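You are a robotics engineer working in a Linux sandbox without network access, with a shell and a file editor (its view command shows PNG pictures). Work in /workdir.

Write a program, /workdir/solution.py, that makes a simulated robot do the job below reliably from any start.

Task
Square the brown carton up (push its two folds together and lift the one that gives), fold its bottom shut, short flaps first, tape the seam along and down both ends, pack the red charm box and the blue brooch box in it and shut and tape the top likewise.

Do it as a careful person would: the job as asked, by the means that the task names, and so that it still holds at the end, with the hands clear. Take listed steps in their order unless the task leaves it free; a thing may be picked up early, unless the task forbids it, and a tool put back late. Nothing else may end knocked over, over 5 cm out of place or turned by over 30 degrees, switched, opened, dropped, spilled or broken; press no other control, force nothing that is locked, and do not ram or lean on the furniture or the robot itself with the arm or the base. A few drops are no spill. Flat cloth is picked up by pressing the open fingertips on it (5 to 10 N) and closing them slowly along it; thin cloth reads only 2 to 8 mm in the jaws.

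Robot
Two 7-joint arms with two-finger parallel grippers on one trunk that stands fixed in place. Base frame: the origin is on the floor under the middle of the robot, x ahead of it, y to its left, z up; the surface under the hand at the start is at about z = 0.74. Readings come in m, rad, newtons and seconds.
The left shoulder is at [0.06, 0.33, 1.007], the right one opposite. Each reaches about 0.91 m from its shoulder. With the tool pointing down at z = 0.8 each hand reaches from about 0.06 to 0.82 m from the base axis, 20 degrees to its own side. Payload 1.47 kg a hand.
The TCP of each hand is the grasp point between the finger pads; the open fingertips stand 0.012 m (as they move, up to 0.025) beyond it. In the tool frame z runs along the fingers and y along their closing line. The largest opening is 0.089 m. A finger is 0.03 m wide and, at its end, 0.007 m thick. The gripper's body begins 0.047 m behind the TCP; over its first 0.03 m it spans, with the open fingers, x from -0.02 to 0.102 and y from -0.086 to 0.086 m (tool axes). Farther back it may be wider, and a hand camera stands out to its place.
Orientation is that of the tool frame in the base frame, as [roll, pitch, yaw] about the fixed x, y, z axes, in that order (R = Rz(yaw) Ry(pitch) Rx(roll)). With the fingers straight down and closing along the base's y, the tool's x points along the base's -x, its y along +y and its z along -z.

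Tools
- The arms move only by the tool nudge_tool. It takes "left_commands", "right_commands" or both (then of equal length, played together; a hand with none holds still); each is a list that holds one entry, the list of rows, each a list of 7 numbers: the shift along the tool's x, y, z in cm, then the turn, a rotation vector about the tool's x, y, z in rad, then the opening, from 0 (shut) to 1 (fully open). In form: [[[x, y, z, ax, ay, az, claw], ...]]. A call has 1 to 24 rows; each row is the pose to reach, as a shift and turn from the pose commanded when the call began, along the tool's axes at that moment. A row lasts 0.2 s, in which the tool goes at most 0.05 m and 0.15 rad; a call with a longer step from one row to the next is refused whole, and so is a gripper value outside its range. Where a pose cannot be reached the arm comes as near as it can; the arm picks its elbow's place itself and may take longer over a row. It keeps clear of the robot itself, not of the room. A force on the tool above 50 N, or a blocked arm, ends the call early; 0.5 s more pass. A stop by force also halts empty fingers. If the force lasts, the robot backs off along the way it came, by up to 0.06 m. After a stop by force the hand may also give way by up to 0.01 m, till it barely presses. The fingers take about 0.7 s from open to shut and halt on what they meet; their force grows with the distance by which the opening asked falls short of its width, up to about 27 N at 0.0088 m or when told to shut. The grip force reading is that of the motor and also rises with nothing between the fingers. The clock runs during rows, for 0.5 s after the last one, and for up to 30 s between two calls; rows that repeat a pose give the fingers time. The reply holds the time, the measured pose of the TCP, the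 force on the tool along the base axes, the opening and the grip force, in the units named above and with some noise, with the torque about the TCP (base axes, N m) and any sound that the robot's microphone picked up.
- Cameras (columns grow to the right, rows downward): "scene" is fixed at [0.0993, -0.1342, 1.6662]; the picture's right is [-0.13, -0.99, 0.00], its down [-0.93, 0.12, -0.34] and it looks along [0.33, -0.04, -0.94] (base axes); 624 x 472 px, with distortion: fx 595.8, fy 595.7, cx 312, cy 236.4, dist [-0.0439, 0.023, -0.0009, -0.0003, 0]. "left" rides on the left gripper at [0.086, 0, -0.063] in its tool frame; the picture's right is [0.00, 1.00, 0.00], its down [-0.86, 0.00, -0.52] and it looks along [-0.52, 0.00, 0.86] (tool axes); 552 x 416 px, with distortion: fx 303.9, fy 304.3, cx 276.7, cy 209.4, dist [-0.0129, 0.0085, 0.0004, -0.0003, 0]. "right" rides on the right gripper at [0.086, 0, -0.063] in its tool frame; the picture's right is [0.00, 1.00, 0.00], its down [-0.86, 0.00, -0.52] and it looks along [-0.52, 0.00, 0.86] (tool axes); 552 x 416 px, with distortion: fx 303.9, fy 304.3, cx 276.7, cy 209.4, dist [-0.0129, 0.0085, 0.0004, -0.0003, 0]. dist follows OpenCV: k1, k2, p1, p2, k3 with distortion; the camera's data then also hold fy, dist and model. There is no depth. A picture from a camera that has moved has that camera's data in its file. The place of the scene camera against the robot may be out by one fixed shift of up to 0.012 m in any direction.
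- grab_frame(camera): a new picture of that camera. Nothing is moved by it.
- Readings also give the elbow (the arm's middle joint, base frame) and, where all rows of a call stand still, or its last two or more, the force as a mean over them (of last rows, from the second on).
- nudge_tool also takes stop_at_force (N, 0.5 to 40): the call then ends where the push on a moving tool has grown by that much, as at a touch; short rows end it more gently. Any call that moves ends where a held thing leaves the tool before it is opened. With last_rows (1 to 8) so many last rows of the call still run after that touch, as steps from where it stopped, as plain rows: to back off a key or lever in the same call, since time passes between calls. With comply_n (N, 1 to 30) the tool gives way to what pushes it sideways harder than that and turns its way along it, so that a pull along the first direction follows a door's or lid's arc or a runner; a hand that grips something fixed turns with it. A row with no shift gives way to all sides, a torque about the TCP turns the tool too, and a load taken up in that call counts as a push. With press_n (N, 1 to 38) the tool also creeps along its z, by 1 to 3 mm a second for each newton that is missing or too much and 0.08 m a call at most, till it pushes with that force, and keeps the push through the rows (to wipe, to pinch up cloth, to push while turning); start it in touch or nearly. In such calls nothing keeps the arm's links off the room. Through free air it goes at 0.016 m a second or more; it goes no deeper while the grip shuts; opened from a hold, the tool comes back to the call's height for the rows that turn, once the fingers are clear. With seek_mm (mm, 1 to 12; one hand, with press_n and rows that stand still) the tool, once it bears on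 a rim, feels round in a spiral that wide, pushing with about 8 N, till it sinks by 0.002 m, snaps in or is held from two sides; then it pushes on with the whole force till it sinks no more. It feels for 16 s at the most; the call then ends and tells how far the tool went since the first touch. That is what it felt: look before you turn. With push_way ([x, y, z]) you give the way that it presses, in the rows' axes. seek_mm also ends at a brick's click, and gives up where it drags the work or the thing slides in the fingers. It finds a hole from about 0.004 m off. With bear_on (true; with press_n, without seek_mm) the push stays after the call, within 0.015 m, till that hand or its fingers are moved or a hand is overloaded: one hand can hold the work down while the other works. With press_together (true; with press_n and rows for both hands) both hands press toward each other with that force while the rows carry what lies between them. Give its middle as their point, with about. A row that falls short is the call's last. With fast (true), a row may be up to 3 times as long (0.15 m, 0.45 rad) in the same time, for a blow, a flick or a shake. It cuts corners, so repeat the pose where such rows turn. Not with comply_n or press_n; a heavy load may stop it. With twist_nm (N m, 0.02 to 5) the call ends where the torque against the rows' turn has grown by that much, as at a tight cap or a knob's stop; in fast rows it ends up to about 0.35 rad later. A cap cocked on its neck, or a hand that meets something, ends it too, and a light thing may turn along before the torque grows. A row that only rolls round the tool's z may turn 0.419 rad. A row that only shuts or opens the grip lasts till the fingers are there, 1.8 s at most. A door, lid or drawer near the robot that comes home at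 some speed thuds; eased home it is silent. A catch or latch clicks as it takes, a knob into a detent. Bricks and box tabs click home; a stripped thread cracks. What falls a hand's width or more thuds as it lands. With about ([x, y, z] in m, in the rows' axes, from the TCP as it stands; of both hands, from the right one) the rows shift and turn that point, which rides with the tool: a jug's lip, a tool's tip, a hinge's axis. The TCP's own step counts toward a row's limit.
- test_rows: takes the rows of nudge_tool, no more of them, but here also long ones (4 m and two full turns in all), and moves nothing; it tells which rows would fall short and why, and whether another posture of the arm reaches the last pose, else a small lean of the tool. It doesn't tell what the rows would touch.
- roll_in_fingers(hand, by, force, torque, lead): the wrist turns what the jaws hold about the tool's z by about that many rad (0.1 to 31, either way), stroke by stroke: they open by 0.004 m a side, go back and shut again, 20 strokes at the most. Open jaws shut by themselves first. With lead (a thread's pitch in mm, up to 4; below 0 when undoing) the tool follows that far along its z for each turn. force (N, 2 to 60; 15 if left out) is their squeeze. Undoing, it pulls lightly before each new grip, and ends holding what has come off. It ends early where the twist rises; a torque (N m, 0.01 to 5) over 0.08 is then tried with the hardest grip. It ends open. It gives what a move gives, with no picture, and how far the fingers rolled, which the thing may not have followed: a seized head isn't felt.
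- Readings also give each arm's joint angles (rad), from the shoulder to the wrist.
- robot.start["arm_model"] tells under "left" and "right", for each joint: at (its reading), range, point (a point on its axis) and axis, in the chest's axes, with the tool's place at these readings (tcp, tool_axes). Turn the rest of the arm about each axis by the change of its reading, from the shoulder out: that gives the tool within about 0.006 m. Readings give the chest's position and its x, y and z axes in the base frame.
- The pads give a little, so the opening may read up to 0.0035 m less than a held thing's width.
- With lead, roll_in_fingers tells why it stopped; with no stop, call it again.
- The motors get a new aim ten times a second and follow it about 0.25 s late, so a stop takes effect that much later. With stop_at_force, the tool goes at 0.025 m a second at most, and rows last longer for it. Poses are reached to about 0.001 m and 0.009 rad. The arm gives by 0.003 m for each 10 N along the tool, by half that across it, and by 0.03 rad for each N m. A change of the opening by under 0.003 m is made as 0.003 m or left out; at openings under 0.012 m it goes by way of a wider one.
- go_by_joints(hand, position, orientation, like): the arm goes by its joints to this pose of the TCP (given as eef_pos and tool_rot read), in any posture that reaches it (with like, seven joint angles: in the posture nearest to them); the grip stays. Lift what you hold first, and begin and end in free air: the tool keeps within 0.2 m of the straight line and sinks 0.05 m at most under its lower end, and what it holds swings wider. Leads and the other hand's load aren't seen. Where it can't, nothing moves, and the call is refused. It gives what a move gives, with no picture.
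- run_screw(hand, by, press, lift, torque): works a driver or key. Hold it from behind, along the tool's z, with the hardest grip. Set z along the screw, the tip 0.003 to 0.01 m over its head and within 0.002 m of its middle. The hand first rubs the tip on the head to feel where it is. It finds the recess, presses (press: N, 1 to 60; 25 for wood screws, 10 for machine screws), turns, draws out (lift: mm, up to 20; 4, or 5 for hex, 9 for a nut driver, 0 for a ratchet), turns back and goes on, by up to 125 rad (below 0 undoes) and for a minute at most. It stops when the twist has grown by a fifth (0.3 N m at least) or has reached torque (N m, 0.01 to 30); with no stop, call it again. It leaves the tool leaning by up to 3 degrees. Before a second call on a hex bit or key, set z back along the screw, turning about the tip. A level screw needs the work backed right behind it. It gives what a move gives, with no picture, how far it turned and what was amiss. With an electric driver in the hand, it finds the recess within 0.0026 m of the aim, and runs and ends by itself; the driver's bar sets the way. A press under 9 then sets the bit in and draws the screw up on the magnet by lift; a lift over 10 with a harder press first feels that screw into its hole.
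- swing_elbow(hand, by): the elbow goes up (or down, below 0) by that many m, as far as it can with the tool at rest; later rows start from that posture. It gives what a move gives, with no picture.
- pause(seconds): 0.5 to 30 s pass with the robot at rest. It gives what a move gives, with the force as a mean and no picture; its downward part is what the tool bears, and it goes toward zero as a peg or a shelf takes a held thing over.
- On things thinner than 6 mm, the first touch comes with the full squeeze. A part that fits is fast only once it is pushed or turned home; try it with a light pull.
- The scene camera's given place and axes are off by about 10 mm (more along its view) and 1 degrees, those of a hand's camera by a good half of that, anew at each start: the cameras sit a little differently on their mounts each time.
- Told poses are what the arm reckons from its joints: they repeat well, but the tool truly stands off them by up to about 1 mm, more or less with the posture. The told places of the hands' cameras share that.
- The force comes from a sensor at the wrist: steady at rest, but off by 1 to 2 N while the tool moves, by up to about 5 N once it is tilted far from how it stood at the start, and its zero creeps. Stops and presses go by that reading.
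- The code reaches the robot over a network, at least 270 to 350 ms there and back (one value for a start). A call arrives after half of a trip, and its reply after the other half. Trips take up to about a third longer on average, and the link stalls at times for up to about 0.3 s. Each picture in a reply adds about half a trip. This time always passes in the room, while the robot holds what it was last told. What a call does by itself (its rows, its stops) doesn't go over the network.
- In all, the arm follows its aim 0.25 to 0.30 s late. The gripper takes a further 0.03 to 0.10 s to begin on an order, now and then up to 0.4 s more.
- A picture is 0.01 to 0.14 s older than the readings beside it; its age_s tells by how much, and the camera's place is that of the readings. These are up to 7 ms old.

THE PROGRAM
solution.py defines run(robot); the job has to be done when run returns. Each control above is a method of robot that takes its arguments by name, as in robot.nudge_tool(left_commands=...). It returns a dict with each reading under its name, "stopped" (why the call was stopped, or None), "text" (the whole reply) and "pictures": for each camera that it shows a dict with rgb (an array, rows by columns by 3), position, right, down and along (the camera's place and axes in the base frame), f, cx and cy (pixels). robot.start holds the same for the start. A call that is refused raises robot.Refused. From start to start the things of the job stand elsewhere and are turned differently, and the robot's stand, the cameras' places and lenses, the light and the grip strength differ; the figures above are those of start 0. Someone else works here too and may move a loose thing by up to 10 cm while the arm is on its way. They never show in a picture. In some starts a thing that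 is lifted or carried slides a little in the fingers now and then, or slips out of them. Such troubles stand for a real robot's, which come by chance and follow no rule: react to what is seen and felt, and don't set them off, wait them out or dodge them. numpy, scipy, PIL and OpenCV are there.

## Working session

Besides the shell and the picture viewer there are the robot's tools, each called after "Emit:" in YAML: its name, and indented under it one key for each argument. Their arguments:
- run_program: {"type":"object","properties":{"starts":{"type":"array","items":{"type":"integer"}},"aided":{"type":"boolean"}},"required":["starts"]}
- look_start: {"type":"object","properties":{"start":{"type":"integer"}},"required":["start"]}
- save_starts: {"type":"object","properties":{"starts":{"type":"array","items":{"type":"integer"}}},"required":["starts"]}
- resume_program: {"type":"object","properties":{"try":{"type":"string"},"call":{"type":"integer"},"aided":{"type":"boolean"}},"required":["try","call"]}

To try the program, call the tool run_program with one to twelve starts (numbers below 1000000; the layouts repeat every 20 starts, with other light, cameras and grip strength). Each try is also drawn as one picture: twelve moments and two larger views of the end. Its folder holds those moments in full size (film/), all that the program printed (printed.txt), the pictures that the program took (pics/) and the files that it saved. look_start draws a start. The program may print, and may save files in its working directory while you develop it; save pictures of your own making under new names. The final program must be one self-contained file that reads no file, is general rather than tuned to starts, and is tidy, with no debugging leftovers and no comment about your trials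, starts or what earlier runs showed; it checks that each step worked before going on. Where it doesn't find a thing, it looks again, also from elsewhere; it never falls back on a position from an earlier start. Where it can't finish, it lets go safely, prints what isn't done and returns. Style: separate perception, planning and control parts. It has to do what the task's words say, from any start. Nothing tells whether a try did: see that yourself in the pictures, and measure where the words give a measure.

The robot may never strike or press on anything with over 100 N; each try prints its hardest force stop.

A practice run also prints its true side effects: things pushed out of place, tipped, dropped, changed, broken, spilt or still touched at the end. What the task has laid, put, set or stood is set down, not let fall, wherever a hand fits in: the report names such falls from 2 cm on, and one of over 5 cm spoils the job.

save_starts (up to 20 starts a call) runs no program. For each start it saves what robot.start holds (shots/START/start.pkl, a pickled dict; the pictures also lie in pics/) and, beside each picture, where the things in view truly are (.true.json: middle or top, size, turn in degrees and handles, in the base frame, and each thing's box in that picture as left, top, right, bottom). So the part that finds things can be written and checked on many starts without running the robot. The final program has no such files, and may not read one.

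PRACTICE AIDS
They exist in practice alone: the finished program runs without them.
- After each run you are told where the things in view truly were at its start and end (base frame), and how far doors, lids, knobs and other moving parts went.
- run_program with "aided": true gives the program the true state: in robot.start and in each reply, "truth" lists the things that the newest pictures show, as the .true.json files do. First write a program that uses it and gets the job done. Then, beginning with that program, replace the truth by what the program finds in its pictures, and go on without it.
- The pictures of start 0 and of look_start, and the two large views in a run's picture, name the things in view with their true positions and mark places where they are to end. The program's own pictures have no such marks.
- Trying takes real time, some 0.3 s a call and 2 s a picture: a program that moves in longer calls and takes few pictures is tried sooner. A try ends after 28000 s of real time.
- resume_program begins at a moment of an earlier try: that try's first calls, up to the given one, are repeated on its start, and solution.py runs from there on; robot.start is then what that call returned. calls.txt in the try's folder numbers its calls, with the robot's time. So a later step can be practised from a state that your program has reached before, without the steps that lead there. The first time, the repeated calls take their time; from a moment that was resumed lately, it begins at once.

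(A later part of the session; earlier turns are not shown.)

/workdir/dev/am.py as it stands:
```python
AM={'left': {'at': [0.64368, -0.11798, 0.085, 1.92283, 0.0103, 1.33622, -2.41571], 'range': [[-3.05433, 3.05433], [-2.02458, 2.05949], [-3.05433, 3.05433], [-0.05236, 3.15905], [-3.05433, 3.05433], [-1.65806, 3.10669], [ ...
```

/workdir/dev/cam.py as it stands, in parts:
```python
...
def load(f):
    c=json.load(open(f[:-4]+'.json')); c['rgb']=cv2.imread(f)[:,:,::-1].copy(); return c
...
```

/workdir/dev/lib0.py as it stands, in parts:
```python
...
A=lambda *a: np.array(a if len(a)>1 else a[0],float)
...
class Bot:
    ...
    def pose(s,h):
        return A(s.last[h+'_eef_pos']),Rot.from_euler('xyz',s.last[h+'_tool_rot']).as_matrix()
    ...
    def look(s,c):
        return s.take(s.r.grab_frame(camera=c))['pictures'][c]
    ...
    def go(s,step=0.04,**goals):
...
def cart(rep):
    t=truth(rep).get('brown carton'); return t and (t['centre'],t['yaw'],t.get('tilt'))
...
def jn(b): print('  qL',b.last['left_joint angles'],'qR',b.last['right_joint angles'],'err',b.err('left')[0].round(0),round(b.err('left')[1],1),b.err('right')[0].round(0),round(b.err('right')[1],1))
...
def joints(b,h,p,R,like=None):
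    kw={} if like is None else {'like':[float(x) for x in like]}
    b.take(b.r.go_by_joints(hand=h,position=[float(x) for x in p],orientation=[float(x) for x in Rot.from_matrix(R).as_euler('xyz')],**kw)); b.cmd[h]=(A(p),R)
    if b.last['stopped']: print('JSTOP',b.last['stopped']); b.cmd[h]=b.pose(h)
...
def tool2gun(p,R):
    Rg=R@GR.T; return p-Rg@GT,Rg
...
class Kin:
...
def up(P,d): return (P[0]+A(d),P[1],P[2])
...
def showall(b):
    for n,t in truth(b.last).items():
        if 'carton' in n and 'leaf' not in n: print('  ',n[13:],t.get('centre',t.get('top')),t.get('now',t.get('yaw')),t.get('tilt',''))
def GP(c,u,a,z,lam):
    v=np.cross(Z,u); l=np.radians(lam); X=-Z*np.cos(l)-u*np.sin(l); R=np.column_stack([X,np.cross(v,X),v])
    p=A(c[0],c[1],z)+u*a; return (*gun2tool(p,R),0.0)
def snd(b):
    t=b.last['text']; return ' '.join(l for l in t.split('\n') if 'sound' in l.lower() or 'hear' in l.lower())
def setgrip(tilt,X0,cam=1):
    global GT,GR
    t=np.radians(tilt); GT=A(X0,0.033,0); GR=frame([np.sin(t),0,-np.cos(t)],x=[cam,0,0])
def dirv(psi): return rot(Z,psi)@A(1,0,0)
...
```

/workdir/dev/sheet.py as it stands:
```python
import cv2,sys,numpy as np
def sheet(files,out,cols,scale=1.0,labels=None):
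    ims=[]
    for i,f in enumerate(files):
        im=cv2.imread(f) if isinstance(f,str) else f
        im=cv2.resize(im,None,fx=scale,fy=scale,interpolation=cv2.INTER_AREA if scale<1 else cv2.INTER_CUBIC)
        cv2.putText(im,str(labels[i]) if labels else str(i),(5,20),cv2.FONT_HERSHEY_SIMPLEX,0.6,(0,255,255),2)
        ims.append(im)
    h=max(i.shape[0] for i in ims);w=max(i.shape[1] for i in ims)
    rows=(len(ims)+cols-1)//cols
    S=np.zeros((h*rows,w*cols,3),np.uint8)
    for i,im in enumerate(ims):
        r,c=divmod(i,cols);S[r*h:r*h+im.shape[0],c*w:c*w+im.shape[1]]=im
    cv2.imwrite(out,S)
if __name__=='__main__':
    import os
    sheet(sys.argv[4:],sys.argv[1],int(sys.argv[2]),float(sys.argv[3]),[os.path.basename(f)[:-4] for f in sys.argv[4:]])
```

```bash
cd /workdir; ls; ls dev; wc -l dev/lib0.py
```

```text
dev
pics
runs
shots
solution.py
start0
view
am.py
bk.py
cam.py
e1.py
e10.py
e11.py
e12.py
e13.py
e14.py
e15.py
e16.py
e17.py
e18.py
e19.py
e2.py
e20.py
e21.py
e22.py
e23.py
e3.py
e4.py
e5.py
e6.py
e7.py
e8.py
e9.py
kin.py
lib0.py
sheet.py
255 dev/lib0.py
```

```bash
cd /workdir; cat dev/lib0.py; cat dev/e23.py
```

```text
import numpy as np, cv2, json, pickle, time
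from scipy.spatial.transform import Rotation as Rot, Slerp
np.set_printoptions(precision=4, suppress=True, linewidth=160)
A=lambda *a: np.array(a if len(a)>1 else a[0],float)
def unit(v):
    v=np.asarray(v,float); return v/np.linalg.norm(v)
def frame(z,x=None,y=None):
    z=unit(z)
    if x is not None:
        x=np.asarray(x,float); x=unit(x-z*(x@z)); y=np.cross(z,x)
    else:
        y=np.asarray(y,float); y=unit(y-z*(y@z)); x=np.cross(y,z)
    return np.column_stack([x,y,z])
def rot(axis,deg): return Rot.from_rotvec(unit(axis)*np.radians(deg)).as_matrix()
DOWN=frame([0,0,-1],x=[-1,0,0])
class Bot:
    def __init__(s,robot):
        s.r=robot; s.last=dict(robot.start); s.cmd={}; s.grip={}
        for h in('left','right'):
            s.cmd[h]=s.pose(h); s.grip[h]=min(1,s.last[h+'_opening']/0.0888)
    def pose(s,h):
        return A(s.last[h+'_eef_pos']),Rot.from_euler('xyz',s.last[h+'_tool_rot']).as_matrix()
    def take(s,rep):
        s.last.update(rep); return rep
    def look(s,c):
        return s.take(s.r.grab_frame(camera=c))['pictures'][c]
    def rows(s,h,path):
        p0,R0=s.cmd[h]
        return [[*(R0.T@(p-p0)*100),*Rot.from_matrix(R0.T@R).as_rotvec(),g] for p,R,g in path]
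    def play(s,paths,**kw):
        n=max(len(p) for p in paths.values())
        paths={h:list(p)+[p[-1]]*(n-len(p)) for h,p in paths.items()}
        out={h:[] for h in paths}; prev={h:s.cmd[h] for h in paths}
        for i in range(n):
            D={h:(paths[h][i][0]-prev[h][0],Rot.from_matrix(prev[h][1].T@paths[h][i][1]).as_rotvec()) for h in paths}
            k=max(1,*[int(np.ceil(max(np.linalg.norm(d)/0.048,np.linalg.norm(w)/0.145))) for d,w in D.values()])
            for h,(d,w) in D.items():
                out[h]+=[(prev[h][0]+d*t,prev[h][1]@Rot.from_rotvec(w*t).as_matrix(),paths[h][i][2]) for t in np.arange(1,k+1)/k]; prev[h]=paths[h][i][:2]
        paths=out; n=len(out[h])
        for i in range(0,n,24):
            args={h+'_commands':[[[float(v) for v in r] for r in s.rows(h,p[i:i+24])]] for h,p in paths.items()}
            rep=s.take(s.r.nudge_tool(**args,**kw))
            if rep['stopped'] and 'held thing' in rep['stopped']:
                print('STOP held')
                for h in paths: s.cmd[h]=s.pose(h)
                return s.go(step=0.01,**{h:p[-1] for h,p in paths.items()})
            for h,p in paths.items():
                q=p[i:i+24][-1]; s.cmd[h]=(q[0],q[1]); s.grip[h]=q[2]
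                if rep['stopped']: s.cmd[h]=s.pose(h)
            if rep['stopped']:
                print('STOP',rep['stopped'][:110]) if 'as much as was asked' not in rep['stopped'] else 0; break
        return rep
    def go(s,step=0.04,**goals):
        kw={k:goals.pop(k) for k in list(goals) if k not in('left','right')}
        G={}
        n=1
        for h,g in goals.items():
            p0,R0=s.cmd[h]; g=list(g)+[None]*(3-len(g))
            p=p0 if g[0] is None else A(g[0]); R=R0 if g[1] is None else g[1]; c=s.grip[h] if g[2] is None else g[2]
            w=Rot.from_matrix(R0.T@R).as_rotvec()
            n=max(n,int(np.ceil(np.linalg.norm(p-p0)/step)),int(np.ceil(np.linalg.norm(w)/0.14)))
            G[h]=(p0,R0,p,w,c)
        return s.play({h:[(p0+(p-p0)*t,R0@Rot.from_rotvec(w*t).as_matrix(),c) for t in np.arange(1,n+1)/n] for h,(p0,R0,p,w,c) in G.items()},**kw)
    def err(s,h):
        p,R=s.pose(h); pc,Rc=s.cmd[h]
        return (p-pc)*1000, np.degrees(np.linalg.norm(Rot.from_matrix(Rc.T@R).as_rotvec()))
    def aim(s,h,eye,at,up):
        "tool pose with the hand camera at eye, looking at at; up = picture's up"
        z=unit(A(at)-A(eye)); d=-A(up); d=unit(d-z*(d@z)); r=np.cross(d,z)
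        C=np.column_stack([r,d,z]); Ct=np.column_stack([[0,1,0],[-0.8566,0,-0.516],[-0.516,0,0.8566]])
        R=C@Ct.T; R=Rot.from_matrix(R).as_matrix()
        return A(eye)-R@A(0.086,0,-0.063),R
def truth(rep):
    t=rep.get('truth')
    if t is None: return {}
    if isinstance(t,dict) and 'things' in t: t=t['things']
    return {x['name']:x for x in t}
Z=A(0,0,1); TZ=0.74
def tiplen(g):
    # fingertip beyond TCP for opening fraction g
    y=0.026+0.0445*g
    return 0.0591+np.sqrt(0.055**2-(y-0.035)**2)+0.0607-0.1498
def ang(rep):
    T=truth(rep)
    return ' '.join('%s=%.0f'%(''.join(w[0] for w in n.split()[2:]),t['now']) for n,t in sorted(T.items()) if 'now' in t and 'carton' in n and abs(t['now'])>1 and 'back wall' not in n)
def cart(rep):
    t=truth(rep).get('brown carton'); return t and (t['centre'],t['yaw'],t.get('tilt'))
def stat(b,tag=''):
    L=b.last
    print(tag,'t=%.0f'%L['clock'],'FL',L['left_wrist_force'],'FR',L['right_wrist_force'],'|',ang(L),cart(L))
def jn(b): print('  qL',b.last['left_joint angles'],'qR',b.last['right_joint angles'],'err',b.err('left')[0].round(0),round(b.err('left')[1],1),b.err('right')[0].round(0),round(b.err('right')[1],1))
def tip(pt,R,g=0.0): return (A(pt)-R[:,2]*tiplen(g),R,g)
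def joints(b,h,p,R,like=None):
    kw={} if like is None else {'like':[float(x) for x in like]}
    b.take(b.r.go_by_joints(hand=h,position=[float(x) for x in p],orientation=[float(x) for x in Rot.from_matrix(R).as_euler('xyz')],**kw)); b.cmd[h]=(A(p),R)
    if b.last['stopped']: print('JSTOP',b.last['stopped']); b.cmd[h]=b.pose(h)
TILT=np.radians(45)
GT=A(-0.205,0.033,0.0); GR=frame([np.sin(TILT),0,-np.cos(TILT)],x=[1,0,0])
def gun2tool(p,R): return A(p)+R@GT,R@GR
def tool2gun(p,R):
    Rg=R@GR.T; return p-Rg@GT,Rg
def wr(b,h,tag=''):
    L=b.last; print(tag,'t=%.0f'%L['clock'],'F',L[h+'_wrist_force'],'M',L[h+'_moment'],'op',L[h+'_opening'],L[h+'_gripper_force'],{k:v for k,v in L.items() if 'sound' in k or 'heard' in k} or '')

def cf(b):
    c=truth(b.last)['brown carton']; a=np.radians(c['yaw']); u=A(np.cos(a),np.sin(a),0); C=A(c['centre']); C[2]=TZ
    return C,u,np.cross(Z,u)
def theta(b):
    T=truth(b.last)
    for n in('left','right'):
        if 'brown carton %s wall'%n in T: return T['brown carton %s wall'%n]['now']
    return 180-T['brown carton back wall']['now']

def fin(d,v,kind,t,g=0.0):
    t=np.radians(t); z=-Z*np.cos(t)+d*np.sin(t); R=frame(z,x=v); n=d*np.cos(t)+Z*np.sin(t)
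    if kind=='pad': return lambda p:tip(p+n*g*0.0444,R,g)
    return lambda p:tip(p-n*0.007,R,g)
def square(b,top,first=True,log=True):
    C,u,v=cf(b); G=0.5
    def LP(th,press=0.0,up=0):
        q=np.radians(th); t=np.interp(th,[45,95],[0,55]); h=np.interp(th,[45,90],[0.0015,0.035])
        du=(h-0.0035)/np.tan(q)-0.0035/np.sin(q) if th>45 else 0
        return fin(u,v,'flat',t)(C+u*(-0.105+max(du,-0.03)*np.interp(th,[45,60],[0,1])+press)+Z*(h+up))
    def P1(th):
        q=np.radians(th); K=C+u*(0.105+0.15*np.cos(q)+0.0035*np.sin(q))+Z*(0.0035+0.15*np.sin(q)-0.0035*np.cos(q))
        t=np.interp(th,[10,60],[20,40]); d=np.interp(th,[2,10,45],[-0.004,0,0.015]); a=np.radians(max(th,90-t))
        return K-d*(u*np.cos(a)+Z*np.sin(a)),t
    def RP(th,press=0.0,off=0):
        p,t=P1(th); return fin(-u,v,'pad',t,G)(p-u*press+off)
    th0=theta(b)
    if first:
        l=LP(2,-0.008,0.15); r=RP(2,-0.008,Z*0.15)
        joints(b,'left',*l[:2],[0,0,0,2,0,1,0]); joints(b,'right',*r[:2],[0,0,0,2,0,1,0])
        b.go(left=LP(2,-0.008,0.04),right=RP(2,-0.008,Z*0.04)); b.go(left=LP(2,-0.008),right=RP(2,-0.008))
        for th,pr in((2,0.004),(8,0.012),(12,0.018),(20,0.018),(30,0.012),(45,0.006),(60,0.004)):
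            b.go(step=0.005,left=LP(th,pr),right=RP(th,pr)); stat(b,th) if log else 0
            if th==30 and theta(b)<10: raise RuntimeError('not open')
        th0=60
    else:
        b.go(left=LP(th0,-0.015),right=RP(th0,-0.015)); b.go(left=LP(th0),right=RP(th0))
    for th in (75,90,100,112):
        if th>th0: b.go(step=0.01,left=LP(th,0.002),right=RP(th,0.002)); stat(b,th) if log else 0
    if log: b.look('scene'); jn(b)
    b.go(left=LP(112,-0.12,0.04)); stat(b,'leftoff')
    dz=Z*(P1(top)[0][2]-P1(112)[0][2])
    b.go(step=0.01,right=RP(112,0.002,dz)); stat(b,'top %d'%top)
    b.go(step=0.01,right=RP(112,-0.02,Z*0.02)); b.go(right=RP(112,-0.12,Z*0.04)); b.look('scene'); stat(b,'rel')

def square2(b,log=True):
    C,u,v=cf(b); G=0.5; W=G*0.0888
    def LP(th,press=0.0,up=0):
        t=np.interp(th,[45,90],[0,32]); h=np.interp(th,[45,90],[0.0015,0.003]); du=np.interp(th,[30,90],[0,-0.0035])
        return fin(u,v,'flat',t)(C+u*(-0.105+du+press)+Z*(h+up))
    def K(th):
        q=np.radians(th); return C+u*(0.105+0.15*np.cos(q))+Z*(0.0035+0.15*np.sin(q))
    def P1(th):
        q=np.radians(th); n=u*np.sin(q)-Z*np.cos(q); e=-(u*np.cos(q)+Z*np.sin(q))
        if th>=85:
            t=(180-th)/2; s=np.radians(t); Ko=K(th)+0.0035*(Z+u*np.tan(q/2-np.pi/4+np.pi/4)**-1*1.0) 
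            Ko=K(th)+0.0035*(Z+u*(1+np.cos(q))/np.sin(q))
            return Ko+e*W*np.sin(s)/np.sin(q),t
        t=np.interp(th,[10,60,85],[20,40,47]); d=np.interp(th,[2,10,45,75],[-0.004,0,0.015,0.024]); a=np.radians(max(th,90-t))
        return K(th)+0.0035*n-d*(u*np.cos(a)+Z*np.sin(a)),t
    def RP(th,press=0.0,off=0,rad=0):
        p,t=P1(th); q=np.radians(th); return fin(-u,v,'pad',t,G)(p-u*press+off-rad*(u*np.cos(q)+Z*np.sin(q)))
    l=LP(2,-0.008,0.15); r=RP(2,-0.008,Z*0.15)
    joints(b,'left',*l[:2],[0,0,0,2,0,1,0]); joints(b,'right',*r[:2],[0,0,0,2,0,1,0])
    b.go(left=LP(2,-0.008,0.04),right=RP(2,-0.008,Z*0.04)); b.go(left=LP(2,-0.008),right=RP(2,-0.008))
    for th,pr in((2,0.004),(8,0.012),(12,0.016),(20,0.012),(30,0.006),(45,0.002),(60,0.001),(75,0.001),(90,0.0)):
        b.go(step=0.005 if th<25 else 0.01,left=LP(th,pr),right=RP(th,pr)); stat(b,th) if log else 0
    b.go(step=0.005,right=RP(90,rad=0.003)); stat(b,'cap')
    b.go(left=LP(90,-0.03,0.03)); b.go(left=LP(90,-0.12,0.15)); stat(b,'leftoff')
    for a,c in((90,105),(105,120),(120,130),(130,136),(136,120),(120,105),(105,88)):
        b.play({'right':[RP(t,rad=0.003) for t in np.linspace(a,c,6)[1:]]}); stat(b,c)
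    b.go(step=0.005,right=RP(88,-0.008,Z*0.008)); b.go(right=RP(88,-0.06,Z*0.06)); b.look('scene'); stat(b,'rel')
class Kin:
    "Batched kinematics of one arm from robot.start['arm_model']."
    REST=np.array([0,0,0,2.0,0,1.0,0])
    def __init__(s,m,o=(0,0,1.007)):
        s.at=np.array(m['at'],float); s.P=np.array(m['point'])+o; W=np.array(m['axis'],float); s.W=W/np.linalg.norm(W,axis=1)[:,None]
        s.tcp=np.array(m['tcp'])+o; s.R=Rot.from_matrix(np.array(m['tool_axes']).T).as_matrix(); s.lim=np.array(m['range'],float)
        s.K=np.array([[[0,-a[2],a[1]],[a[2],0,-a[0]],[-a[1],a[0],0]] for a in s.W]); s.K2=s.K@s.K
    def fk(s,q):
        q=np.atleast_2d(q); n=len(q); R=np.tile(np.eye(3),(n,1,1)); t=np.zeros((n,3)); P=np.zeros((n,7,3)); W=np.zeros((n,7,3)); d=q-s.at
        for i in range(7):
            P[:,i]=R@s.P[i]+t; W[:,i]=R@s.W[i]
            R=R@(np.eye(3)+np.sin(d[:,i])[:,None,None]*s.K[i]+(1-np.cos(d[:,i]))[:,None,None]*s.K2[i]); t=P[:,i]-R@s.P[i]
        return R@s.tcp+t,R@s.R,P,W
    def ik(s,p,R,q,it=25,pull=0.0):
        q=np.array(np.atleast_2d(q),float)
        for k in range(it+1):
            t,Rc,P,W=s.fk(q); e=np.c_[p-t,0.3*Rot.from_matrix(R@Rc.transpose(0,2,1)).as_rotvec()]
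            if k==it or (not pull and np.abs(e).max()<3e-4): break
            J=np.concatenate([np.cross(W,t[:,None]-P),0.3*W],2).transpose(0,2,1); Jt=J.transpose(0,2,1)
            Ji=Jt@np.linalg.inv(J@Jt+1e-4*np.eye(6)); d=(Ji@e[:,:,None])[:,:,0]
            if pull and k<it-5: d+=((np.eye(7)-Ji@J)@(pull*(s.REST-q))[:,:,None])[:,:,0]
            q=np.clip(q+d*np.minimum(1,0.4/(np.abs(d).max(1)+1e-9))[:,None],s.lim[:,0]+0.05,s.lim[:,1]-0.05)
        return q,np.linalg.norm(e,axis=1)
    def track(s,path,n=24,seed=0,q0=None):
        rng=np.random.default_rng(seed)
        q=s.REST+rng.normal(size=(n,7))*[0.8,0.4,0.8,0.3,1.0,0.5,1.5] if q0 is None else np.atleast_2d(q0)
        q,e=s.ik(path[0][0],path[0][1],q,40,0.05 if q0 is None else 0); Q=[q]
        for p in path[1:]:
            q,e2=s.ik(p[0],p[1],q,12); e=np.maximum(e,e2); Q.append(q)
        Q=np.array(Q).transpose(1,0,2); m=np.minimum(Q-s.lim[:,0],s.lim[:,1]-Q).min((1,2))
        cost=100*e+np.abs((Q-s.REST)*[0.5,0.7,0.7,0.3,0.5,0.3,0.3]).max(1).sum(1)*0.3+3*np.maximum(0,0.5-m)+0.5*np.abs(np.diff(Q,axis=1)).max((1,2),initial=0)
        i=np.argmin(cost); return Q[i],e[i],m[i],cost[i]
M_=pickle.load(open('/workdir/shots/0/start.pkl','rb'))['arm_model'] if 0 else None
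def kins(robot):
    return {h:Kin(robot.start['arm_model'][h]) for h in('left','right')}
def enter(b,h,path):
    Q,e,m,c=b.K[h].track(path); print(h,'plan e %.3f m %.2f c %.2f'%(e,m,c),Q[0].round(1),Q[-1].round(1)); joints(b,h,path[0][0],path[0][1],Q[0])
def touch(p0,N,R,g=0.0):
    return tip(p0+N*(0.015*abs(R[:,0]@N)+(0.007+0.0444*g)*abs(R[:,1]@N)),R,g)
def up(P,d): return (P[0]+A(d),P[1],P[2])
def quarter(b,c,u,c1,u1,sgn=1,lift=0.03):
    v=np.cross(Z,u); G=0.6; H={}
    for h,n in(('left',u),('right',-u)):
        m=unit(-Z+sgn*v); a=np.radians(45); R=frame(n*np.cos(a)+m*np.sin(a),x=-n); H[h]=(touch(c-n*0.1085,-n,R,G),n)
    dy=np.degrees(np.arctan2(np.cross(u,u1)@Z,u@u1)); top=max(0.74+0.15+0.01,c1[2]+0.02)
    def at(h,t,z,sq):
        (p,R,g),n=H[h]; Rr=rot(Z,dy*t)@rot(u,-90*sgn*t); cc=c*(1-t)+c1*t; cc[2]=z
        return (cc+Rr@(p+n*sq-c),Rr@R,g)
    for h in H: enter(b,h,[at(h,0,c[2]+0.12,-0.03),at(h,0,c[2],0)]+[at(h,t,top,0) for t in np.linspace(0,1,6)])
    b.go(**{h:at(h,0,c[2],-0.02) for h in H}); b.go(step=0.01,**{h:at(h,0,c[2],0.004) for h in H}); stat(b,'pinch')
    b.go(step=0.02,**{h:at(h,0,top,0.004) for h in H}); stat(b,'up')
    b.play({h:[at(h,t,top,0.004) for t in np.linspace(0,1,15)[1:]] for h in H}); b.look('scene'); stat(b,'turned'); jn(b)
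    b.go(step=0.01,**{h:at(h,1,c1[2],0.004) for h in H}); stat(b,'down')
    b.go(step=0.01,**{h:at(h,1,c1[2],-0.025) for h in H}); b.go(**{h:at(h,1,c1[2]+0.16,-0.05) for h in H}); b.look('scene'); stat(b,'free')
def flap(hinge,n,ang,r,R):
    a=np.radians(ang); e=Z*np.cos(a)+n*np.sin(a); N=Z*np.sin(a)-n*np.cos(a)
    return touch(hinge+e*r+N*0.0035,N,R)
def tl(d,t): 
    t=np.radians(t); return -Z*np.cos(t)+unit(d)*np.sin(t)
def showall(b):
    for n,t in truth(b.last).items():
        if 'carton' in n and 'leaf' not in n: print('  ',n[13:],t.get('centre',t.get('top')),t.get('now',t.get('yaw')),t.get('tilt',''))
def GP(c,u,a,z,lam):
    v=np.cross(Z,u); l=np.radians(lam); X=-Z*np.cos(l)-u*np.sin(l); R=np.column_stack([X,np.cross(v,X),v])
    p=A(c[0],c[1],z)+u*a; return (*gun2tool(p,R),0.0)
def snd(b):
    t=b.last['text']; return ' '.join(l for l in t.split('\n') if 'sound' in l.lower() or 'hear' in l.lower())
def setgrip(tilt,X0,cam=1):
    global GT,GR
    t=np.radians(tilt); GT=A(X0,0.033,0); GR=frame([np.sin(t),0,-np.cos(t)],x=[cam,0,0])
def dirv(psi): return rot(Z,psi)@A(1,0,0)
def standpose(b):
    T=truth(b.last); t=T['brown carton inside']; c=A(t['top']); u=dirv(t['yaw']); return c,u,np.cross(Z,u)
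def lerp(P,Q,t):
    return (P[0]*(1-t)+Q[0]*t,P[1]@Rot.from_rotvec(Rot.from_matrix(P[1].T@Q[1]).as_rotvec()*t).as_matrix())
def hops(b,h,P,n=4):
    K=b.K[h]; q=A(b.last[h+'_joint angles']); P0=b.cmd[h]
    for i in range(1,4*n+1):
        T=lerp(P0,P,i/(4*n)); q,e=K.ik(T[0],T[1],q,15,0.08)
        if i%4==0: print('hop',q[0].round(1),e.round(3)); joints(b,h,T[0],T[1],q[0])
def run(robot):
    b=Bot(robot); b.K={h:Kin(AM[h]) for h in AM}; b.grip={'left':1.0,'right':0.}
    setgrip(45,-0.205); top=0.9204
    c=A(0.4155,-0.159,0.8665); u=dirv(-148); v=np.cross(Z,u)
    F0=A(-0.2,-0.8,-2.9)
    def rep(tag):
        p,R=tool2gun(*b.pose('right')); F=A(b.last['right_wrist_force'])-F0; M=A(b.last['right_moment'])
        print(tag,'u %.1f z %.1f'%((p-c)@u*1000,(p[2]-top)*1000),'F u%.1f v%.1f z%.1f'%(F@u,F@v,F[2]),'Mv %.2f'%(M@v),'op',b.last['right_opening'],'FL',b.last['left_wrist_force'],cart(b.last)[0],snd(b))
    b.go(left=up(b.cmd['left']+(1.0,),-Z*0.004))
    joints(b,'right',*GP(c,u,0.10,top+0.011,45)[:2],b.last['right_joint angles']); rep('sync')
    for a,z in((0.112,0.008),(0.121,0.002),(0.124,-0.006),(0.124,-0.014),(0.121,-0.014),(0.118,-0.014),(0.116,-0.014),(0.116,-0.018),(0.116,-0.022),(0.116,-0.026),(0.116,-0.03),(0.116,-0.035),(0.116,-0.04),(0.116,-0.05)):
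        b.go(step=0.006,right=GP(c,u,a,top+z,45)); rep('%d,%d'%(a*1000,z*1000))
        if np.linalg.norm(A(b.last['right_wrist_force'])-F0)>12: break
    b.look('scene')
    p,R=tool2gun(*b.pose('right')); print(truth(b.last).get('red tape gun'),'expect',p+R@A(-0.1415,0.0505,0),p+R@A(-0.235,0.033,0))
```

```bash
cd /workdir; ls runs/025_start6 runs/025_start6/film; tail -5 runs/025_start6/calls.txt; cat shots/6/pics/*scene*.true.json | python3 -c "
import json,sys
d=json.load(sys.stdin)
for t in (d['things'] if isinstance(d,dict) else d): print(json.dumps(t)[:420])"
```

```text
runs/025_start6:
calls.txt
film
film.png
pics
printed.txt
solution.py

runs/025_start6/film:
00_203s.png
01_203s.png
02_214s.png
03_214s.png
04_226s.png
05_226s.png
06_238s.png
07_238s.png
08_241s.png
09_241s.png
10_242s.png
11_242s.png
145 237.4 s nudge_tool
146 238.5 s nudge_tool
147 239.6 s nudge_tool
148 240.9 s nudge_tool
149 241.2 s grab_frame
{"name": "brown carton", "centre": [0.494, -0.018, 0.742], "size": [0.21, 0.101, 0.004], "yaw": -98.0, "tilt": 0, "foot_top_z": [0.74, 0.743]}
{"name": "red charm box", "centre": [0.604, 0.224, 0.755], "size": [0.052, 0.12, 0.03], "yaw": 6.0, "tilt": 0, "foot_top_z": [0.74, 0.77], "box": [205, 189, 242, 220]}
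{"name": "brown carton inside", "top": [0.45, -0.012, 0.818], "size": [0.198, 0.138], "yaw": -98.0}
{"name": "blue brooch box", "centre": [0.35, 0.183, 0.757], "size": [0.055, 0.085, 0.034], "yaw": -128.0, "tilt": 0, "foot_top_z": [0.74, 0.774], "box": [200, 311, 256, 371]}
{"name": "brown carton back wall", "centre": [0.474, -0.167, 0.751], "moves": "turns", "axis": [-0.99, 0.13, 0.0], "pivot": [0.46, -0.271, 0.749], "now": 178.0, "shut_open": [90.0, 0.0], "box": [362, 235, 471, 296]}
{"name": "brown carton back bottom flap", "centre": [0.386, -0.155, 0.751], "handles": [[0.352, -0.185, 0.751]], "moves": "turns", "axis": [-0.13, -0.99, 0.0], "pivot": [0.424, -0.16, 0.751], "now": 0.0, "shut_open": [90.0, 0.0], "box": [362, 288, 480, 340]}
{"name": "brown carton back top flap", "centre": [0.562, -0.178, 0.751], "handles": [[0.592, -0.182, 0.751]], "moves": "turns", "axis": [0.13, 0.99, 0.0], "pivot": [0.524, -0.173, 0.751], "now": 0.0, "shut_open": [90.0, 0.0], "box": [368, 199, 423, 239]}
{"name": "brown carton front bottom flap", "centre": [0.406, -0.006, 0.742], "handles": [[0.381, 0.031, 0.742]], "moves": "turns", "axis": [0.13, 0.99, 0.0], "pivot": [0.444, -0.011, 0.742], "now": 0.0, "shut_open": [90.0, 0.0], "box": [278, 289, 393, 334]}
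{"name": "brown carton left wall", "centre": [0.498, 0.012, 0.748], "moves": "turns", "axis": [-0.99, 0.13, 0.0], "pivot": [0.488, -0.063, 0.749], "now": 2.0, "shut_open": [90.0, 0.0], "box": [280, 231, 366, 286]}
{"name": "brown carton left bottom flap", "centre": [0.414, 0.023, 0.748], "handles": [[0.381, 0.003, 0.749]], "moves": "turns", "axis": [-0.13, -0.99, 0.03], "pivot": [0.452, 0.018, 0.748], "now": 0.0, "shut_open": [90.0, 0.0], "box": [278, 279, 362, 327]}
{"name": "brown carton front top flap", "centre": [0.582, -0.03, 0.742], "handles": [[0.611, -0.034, 0.742]], "moves": "turns", "axis": [-0.13, -0.99, 0.0], "pivot": [0.544, -0.025, 0.742], "now": 0.0, "shut_open": [90.0, 0.0], "box": [292, 194, 370, 236]}
{"name": "red tape gun", "centre": [0.499, -0.37, 0.769], "size": [0.307, 0.125, 0.058], "yaw": 9.0, "tilt": 0, "foot_top_z": [0.74, 0.798], "handles": [[0.409, -0.402, 0.769]], "box": [491, 235, 580, 328]}
{"name": "brown carton left top flap", "centre": [0.582, 0.0, 0.748], "handles": [[0.612, -0.003, 0.748]], "moves": "turns", "axis": [0.13, 0.99, -0.03], "pivot": [0.544, 0.006, 0.748], "now": 0.0, "shut_open": [90.0, 0.0], "box": [287, 195, 367, 237]}
{"name": "carton leaflet", "centre": [0.784, -0.069, 0.873], "size": [0.42, 0.193, 0.265], "yaw": -86.0, "tilt": 0, "foot_top_z": [0.74, 1.005], "box": [235, -4, 491, 177]}
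```

View /workdir/start0/pics/000_scene.png

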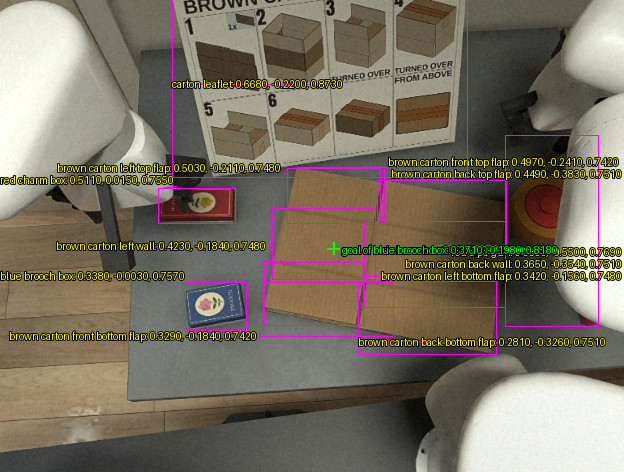

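```bash
cd /workdir; cat > dev/e24.py <<'EOF'
def run(robot):
    b=Bot(robot); b.K={h:Kin(AM[h]) for h in AM}; b.grip={'left':1.0,'right':0.}
    setgrip(45,-0.205); top=0.9204
    c=A(0.4155,-0.159,0.8665); u=dirv(-148); v=np.cross(Z,u)
    F0=A(-0.2,-0.8,-2.9)
    def rep(tag):
        p,R=tool2gun(*b.pose('right')); F=A(b.last['right_wrist_force'])-F0; M=A(b.last['right_moment'])
        print(tag,'u %.1f z %.1f'%((p-c)@u*1000,(p[2]-top)*1000),'F u%.1f v%.1f z%.1f'%(F@u,F@v,F[2]),'Mv %.2f'%(M@v),'op',b.last['right_opening'],'FL',b.last['left_wrist_force'],cart(b.last)[0],snd(b))
    b.go(left=up(b.cmd['left']+(1.0,),-Z*0.004))
    joints(b,'right',*GP(c,u,0.116,top-0.05,45)[:2],b.last['right_joint angles']); rep('sync')
    for lam in (40,35,30,25,20,15):
        l=np.radians(lam); du=max(0,25*np.cos(l)-11*np.sin(l)-12)/1000
        b.go(step=0.006,right=GP(c,u,0.116+du,top-0.05,lam)); rep('lam %d'%lam)
        if np.linalg.norm(A(b.last['right_wrist_force'])-F0)>12: break
    b.look('right')
    for a,z in ((0.135,-0.05),(0.15,-0.04),(0.16,-0.02),(0.17,0.0),(0.18,0.03),(0.18,0.06),(0.18,0.10),(0.18,0.14)):
        b.go(step=0.01,right=GP(c,u,a,top+z,15)); rep('away %d %d'%(a*1000,z*1000))
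    b.look('scene'); b.look('right')
    b.go(left=up(b.cmd['left']+(1.0,),Z*0.15)); b.look('scene'); b.look('left'); showall(b); jn(b)
    print(b.last['text'])
EOF
cat dev/lib0.py dev/am.py dev/e24.py > solution.py
```

```text
(no output)
```

Emit:
resume_program:
  try: "025_start6"
  call: 149
  aided: true

```text
start 6: the program ran to its end; ended at 268 s after 21 calls; force stops 0; side effects: tape gun is still touched; picture: runs/026_start6/film.png
truly, at the start (base frame, m): brown carton middle [0.494, -0.018, 0.742], turned -98.0 degrees; red charm box middle [0.604, 0.224, 0.755], turned 6.0 degrees; brown carton inside top [0.45, -0.012, 0.818], turned -98.0 degrees; blue brooch box middle [0.35, 0.183, 0.757], turned -128.0 degrees; brown carton back wall middle [0.474, -0.167, 0.751], turned to 178.0 degrees (shut 90.0, open 0.0); brown carton back bottom flap middle [0.386, -0.155, 0.751], turned to 0.0 degrees (shut 90.0, open 0.0); brown carton back top flap middle [0.562, -0.178, 0.751], turned to 0.0 degrees (shut 90.0, open 0.0); brown carton front bottom flap middle [0.406, -0.006, 0.742], turned to 0.0 degrees (shut 90.0, open 0.0); brown carton left wall middle [0.498, 0.012, 0.748], turned to 2.0 degrees (shut 90.0, open 0.0); brown carton left bottom flap middle [0.414, 0.023, 0.748], turned to 0.0 degrees (shut 90.0, open 0.0); brown carton front top flap middle [0.582, -0.03, 0.742], turned to 0.0 degrees (shut 90.0, open 0.0); red tape gun middle [0.499, -0.37, 0.769], turned 9.0 degrees; brown carton left top flap middle [0.582, 0.0, 0.748], turned to 0.0 degrees (shut 90.0, open 0.0); carton leaflet middle [0.784, -0.069, 0.873], turned -86.0 degrees
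truly, at the end (base frame, m): brown carton middle [0.375, -0.095, 0.866], turned -148.0 degrees; red charm box middle [0.604, 0.224, 0.755], turned 6.0 degrees; brown carton inside top [0.416, -0.16, 0.911], turned -148.0 degrees; blue brooch box middle [0.35, 0.183, 0.757], turned -128.0 degrees; red tape gun middle [0.273, -0.249, 1.209], turned 32.0 degrees; brown carton left bottom flap middle [0.474, -0.123, 0.913], turned to 89.7 degrees (shut 90.0, open 0.0); brown carton back bottom flap middle [0.436, -0.193, 0.917], turned to 89.6 degrees (shut 90.0, open 0.0); brown carton front bottom flap middle [0.395, -0.127, 0.917], turned to 89.7 degrees (shut 90.0, open 0.0); brown carton left wall middle [0.506, -0.103, 0.866], turned to 89.7 degrees (shut 90.0, open 0.0); brown carton right bottom flap middle [0.358, -0.197, 0.913], turned to 89.7 degrees (shut 90.0, open 0.0); brown carton back wall middle [0.457, -0.225, 0.866], turned to 90.3 degrees (shut 90.0, open 0.0); brown carton right wall middle [0.326, -0.217, 0.866], turned to 89.7 degrees (shut 90.0, open 0.0); brown carton left top flap middle [0.506, -0.103, 0.782], turned to 0.0 degrees (shut 90.0, open 0.0); brown carton front top flap middle [0.375, -0.095, 0.778], turned to -0.0 degrees (shut 90.0, open 0.0); carton leaflet middle [0.784, -0.069, 0.873], turned -86.0 degrees
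truly, parts that move: brown carton back wall turns from 90 (shut) to 0 (open) degrees: 178 at the start, 90.3 to 178 on the way, 90.3 at the end; brown carton back bottom flap turns from 90 (shut) to 0 (open) degrees: 0 at the start, 0 to 89.6 on the way, 89.6 at the end; brown carton back top flap turns from 90 (shut) to 0 (open) degrees: 0 at the start, 0 to 0 on the way, 0 at the end; brown carton front bottom flap turns from 90 (shut) to 0 (open) degrees: 0 at the start, 0 to 89.7 on the way, 89.7 at the end; brown carton left wall turns from 90 (shut) to 0 (open) degrees: 2 at the start, 2 to 89.7 on the way, 89.7 at the end; brown carton left bottom flap turns from 90 (shut) to 0 (open) degrees: 0 at the start, 0 to 89.7 on the way, 89.7 at the end; brown carton front top flap turns from 90 (shut) to 0 (open) degrees: 0 at the start, -1.7 to 0 on the way, -0 at the end; brown carton left top flap turns from 90 (shut) to 0 (open) degrees: 0 at the start, 0 to 0 on the way, 0 at the end
sync u 119.9 z -51.3 F u3.8 v1.9 z-0.1 Mv -0.81 op 0.0224 FL [-0.1, 1.4, 15.6] [0.376, -0.096, 0.866] 
lam 40 u 120.7 z -51.4 F u5.7 v2.2 z1.0 Mv -0.91 op 0.0224 FL [-0.1, 1.3, 15.7] [0.376, -0.096, 0.866] heard: snap
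lam 35 u 122.6 z -51.6 F u4.8 v1.4 z0.6 Mv -0.85 op 0.0224 FL [0.0, 1.1, 15.8] [0.376, -0.096, 0.866] 
lam 30 u 124.2 z -51.2 F u3.5 v1.0 z-1.2 Mv -0.85 op 0.0224 FL [0.1, 1.1, 15.4] [0.376, -0.096, 0.866] 
lam 25 u 127.1 z -48.8 F u7.7 v0.6 z6.5 Mv -0.89 op 0.0224 FL [0.3, 0.8, 15.4] [0.376, -0.096, 0.866] 
lam 20 u 130.2 z -46.8 F u9.2 v1.2 z9.3 Mv -1.10 op 0.0228 FL [0.4, 1.3, 15.5] [0.376, -0.096, 0.866] 
away 135 -50 u 136.4 z -47.0 F u4.7 v0.6 z6.2 Mv -0.55 op 0.0224 FL [0.1, 0.8, 15.6] [0.376, -0.096, 0.866] 
away 150 -40 u 149.5 z -39.8 F u-0.1 v0.6 z-0.4 Mv -0.16 op 0.022 FL [-0.5, 2.0, 16.1] [0.376, -0.097, 0.866] 
away 160 -20 u 159.9 z -19.9 F u0.0 v0.4 z-0.4 Mv -0.15 op 0.022 FL [-0.3, 1.1, 15.5] [0.376, -0.097, 0.866] 
away 170 0 u 169.7 z 0.6 F u-0.1 v0.4 z-0.1 Mv -0.16 op 0.022 FL [0.1, 1.1, 15.7] [0.376, -0.097, 0.866] 
away 180 30 u 179.0 z 30.4 F u-0.2 v0.4 z-0.4 Mv -0.17 op 0.022 FL [0.0, 1.2, 15.3] [0.376, -0.097, 0.866] 
away 180 60 u 179.3 z 60.3 F u0.0 v0.4 z-0.5 Mv -0.14 op 0.022 FL [0.0, 1.2, 15.5] [0.376, -0.097, 0.866] 
away 180 100 u 178.9 z 100.2 F u0.1 v0.5 z-0.4 Mv -0.13 op 0.022 FL [-0.1, 1.0, 15.8] [0.376, -0.097, 0.866] 
away 180 140 u 180.1 z 140.1 F u0.0 v0.4 z-0.5 Mv -0.14 op 0.022 FL [0.2, 1.2, 15.2] [0.376, -0.097, 0.866] 
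    [0.375, -0.095, 0.866] -148.0 90
   inside [0.416, -0.16, 0.911] -148.0 
   left bottom flap [0.474, -0.123, 0.913] 89.7 
   back bottom flap [0.436, -0.193, 0.917] 89.6 
   front bottom flap [0.395, -0.127, 0.917] 89.7 
   left wall [0.506, -0.103, 0.866] 89.7 
   right bottom flap [0.358, -0.197, 0.913] 89.7 
   back wall [0.457, -0.225, 0.866] 90.3 
   right wall [0.326, -0.217, 0.866] 89.7 
   left top flap [0.506, -0.103, 0.782] 0.0 
   front top flap [0.375, -0.095, 0.778] -0.0 
  qL [0.84, 0.546, -0.016, 1.002, 0.005, 1.595, 1.386] qR [-0.091, -0.586, -0.257, 1.854, 0.682, 2.236, 0.956] err [-1. -1. -9.] 0.5 [-0. -0. -0.] 0.2
taken
```

```bash
cd /workdir; ls runs/026_start6/pics | grep png | tail; python3 dev/sheet.py view/a.png 2 1 $(ls runs/026_start6/pics/*.png | tail -4)
```

```text
195_scene.png
203_right.png
213_scene.png
214_right.png
216_scene.png
217_left.png
```

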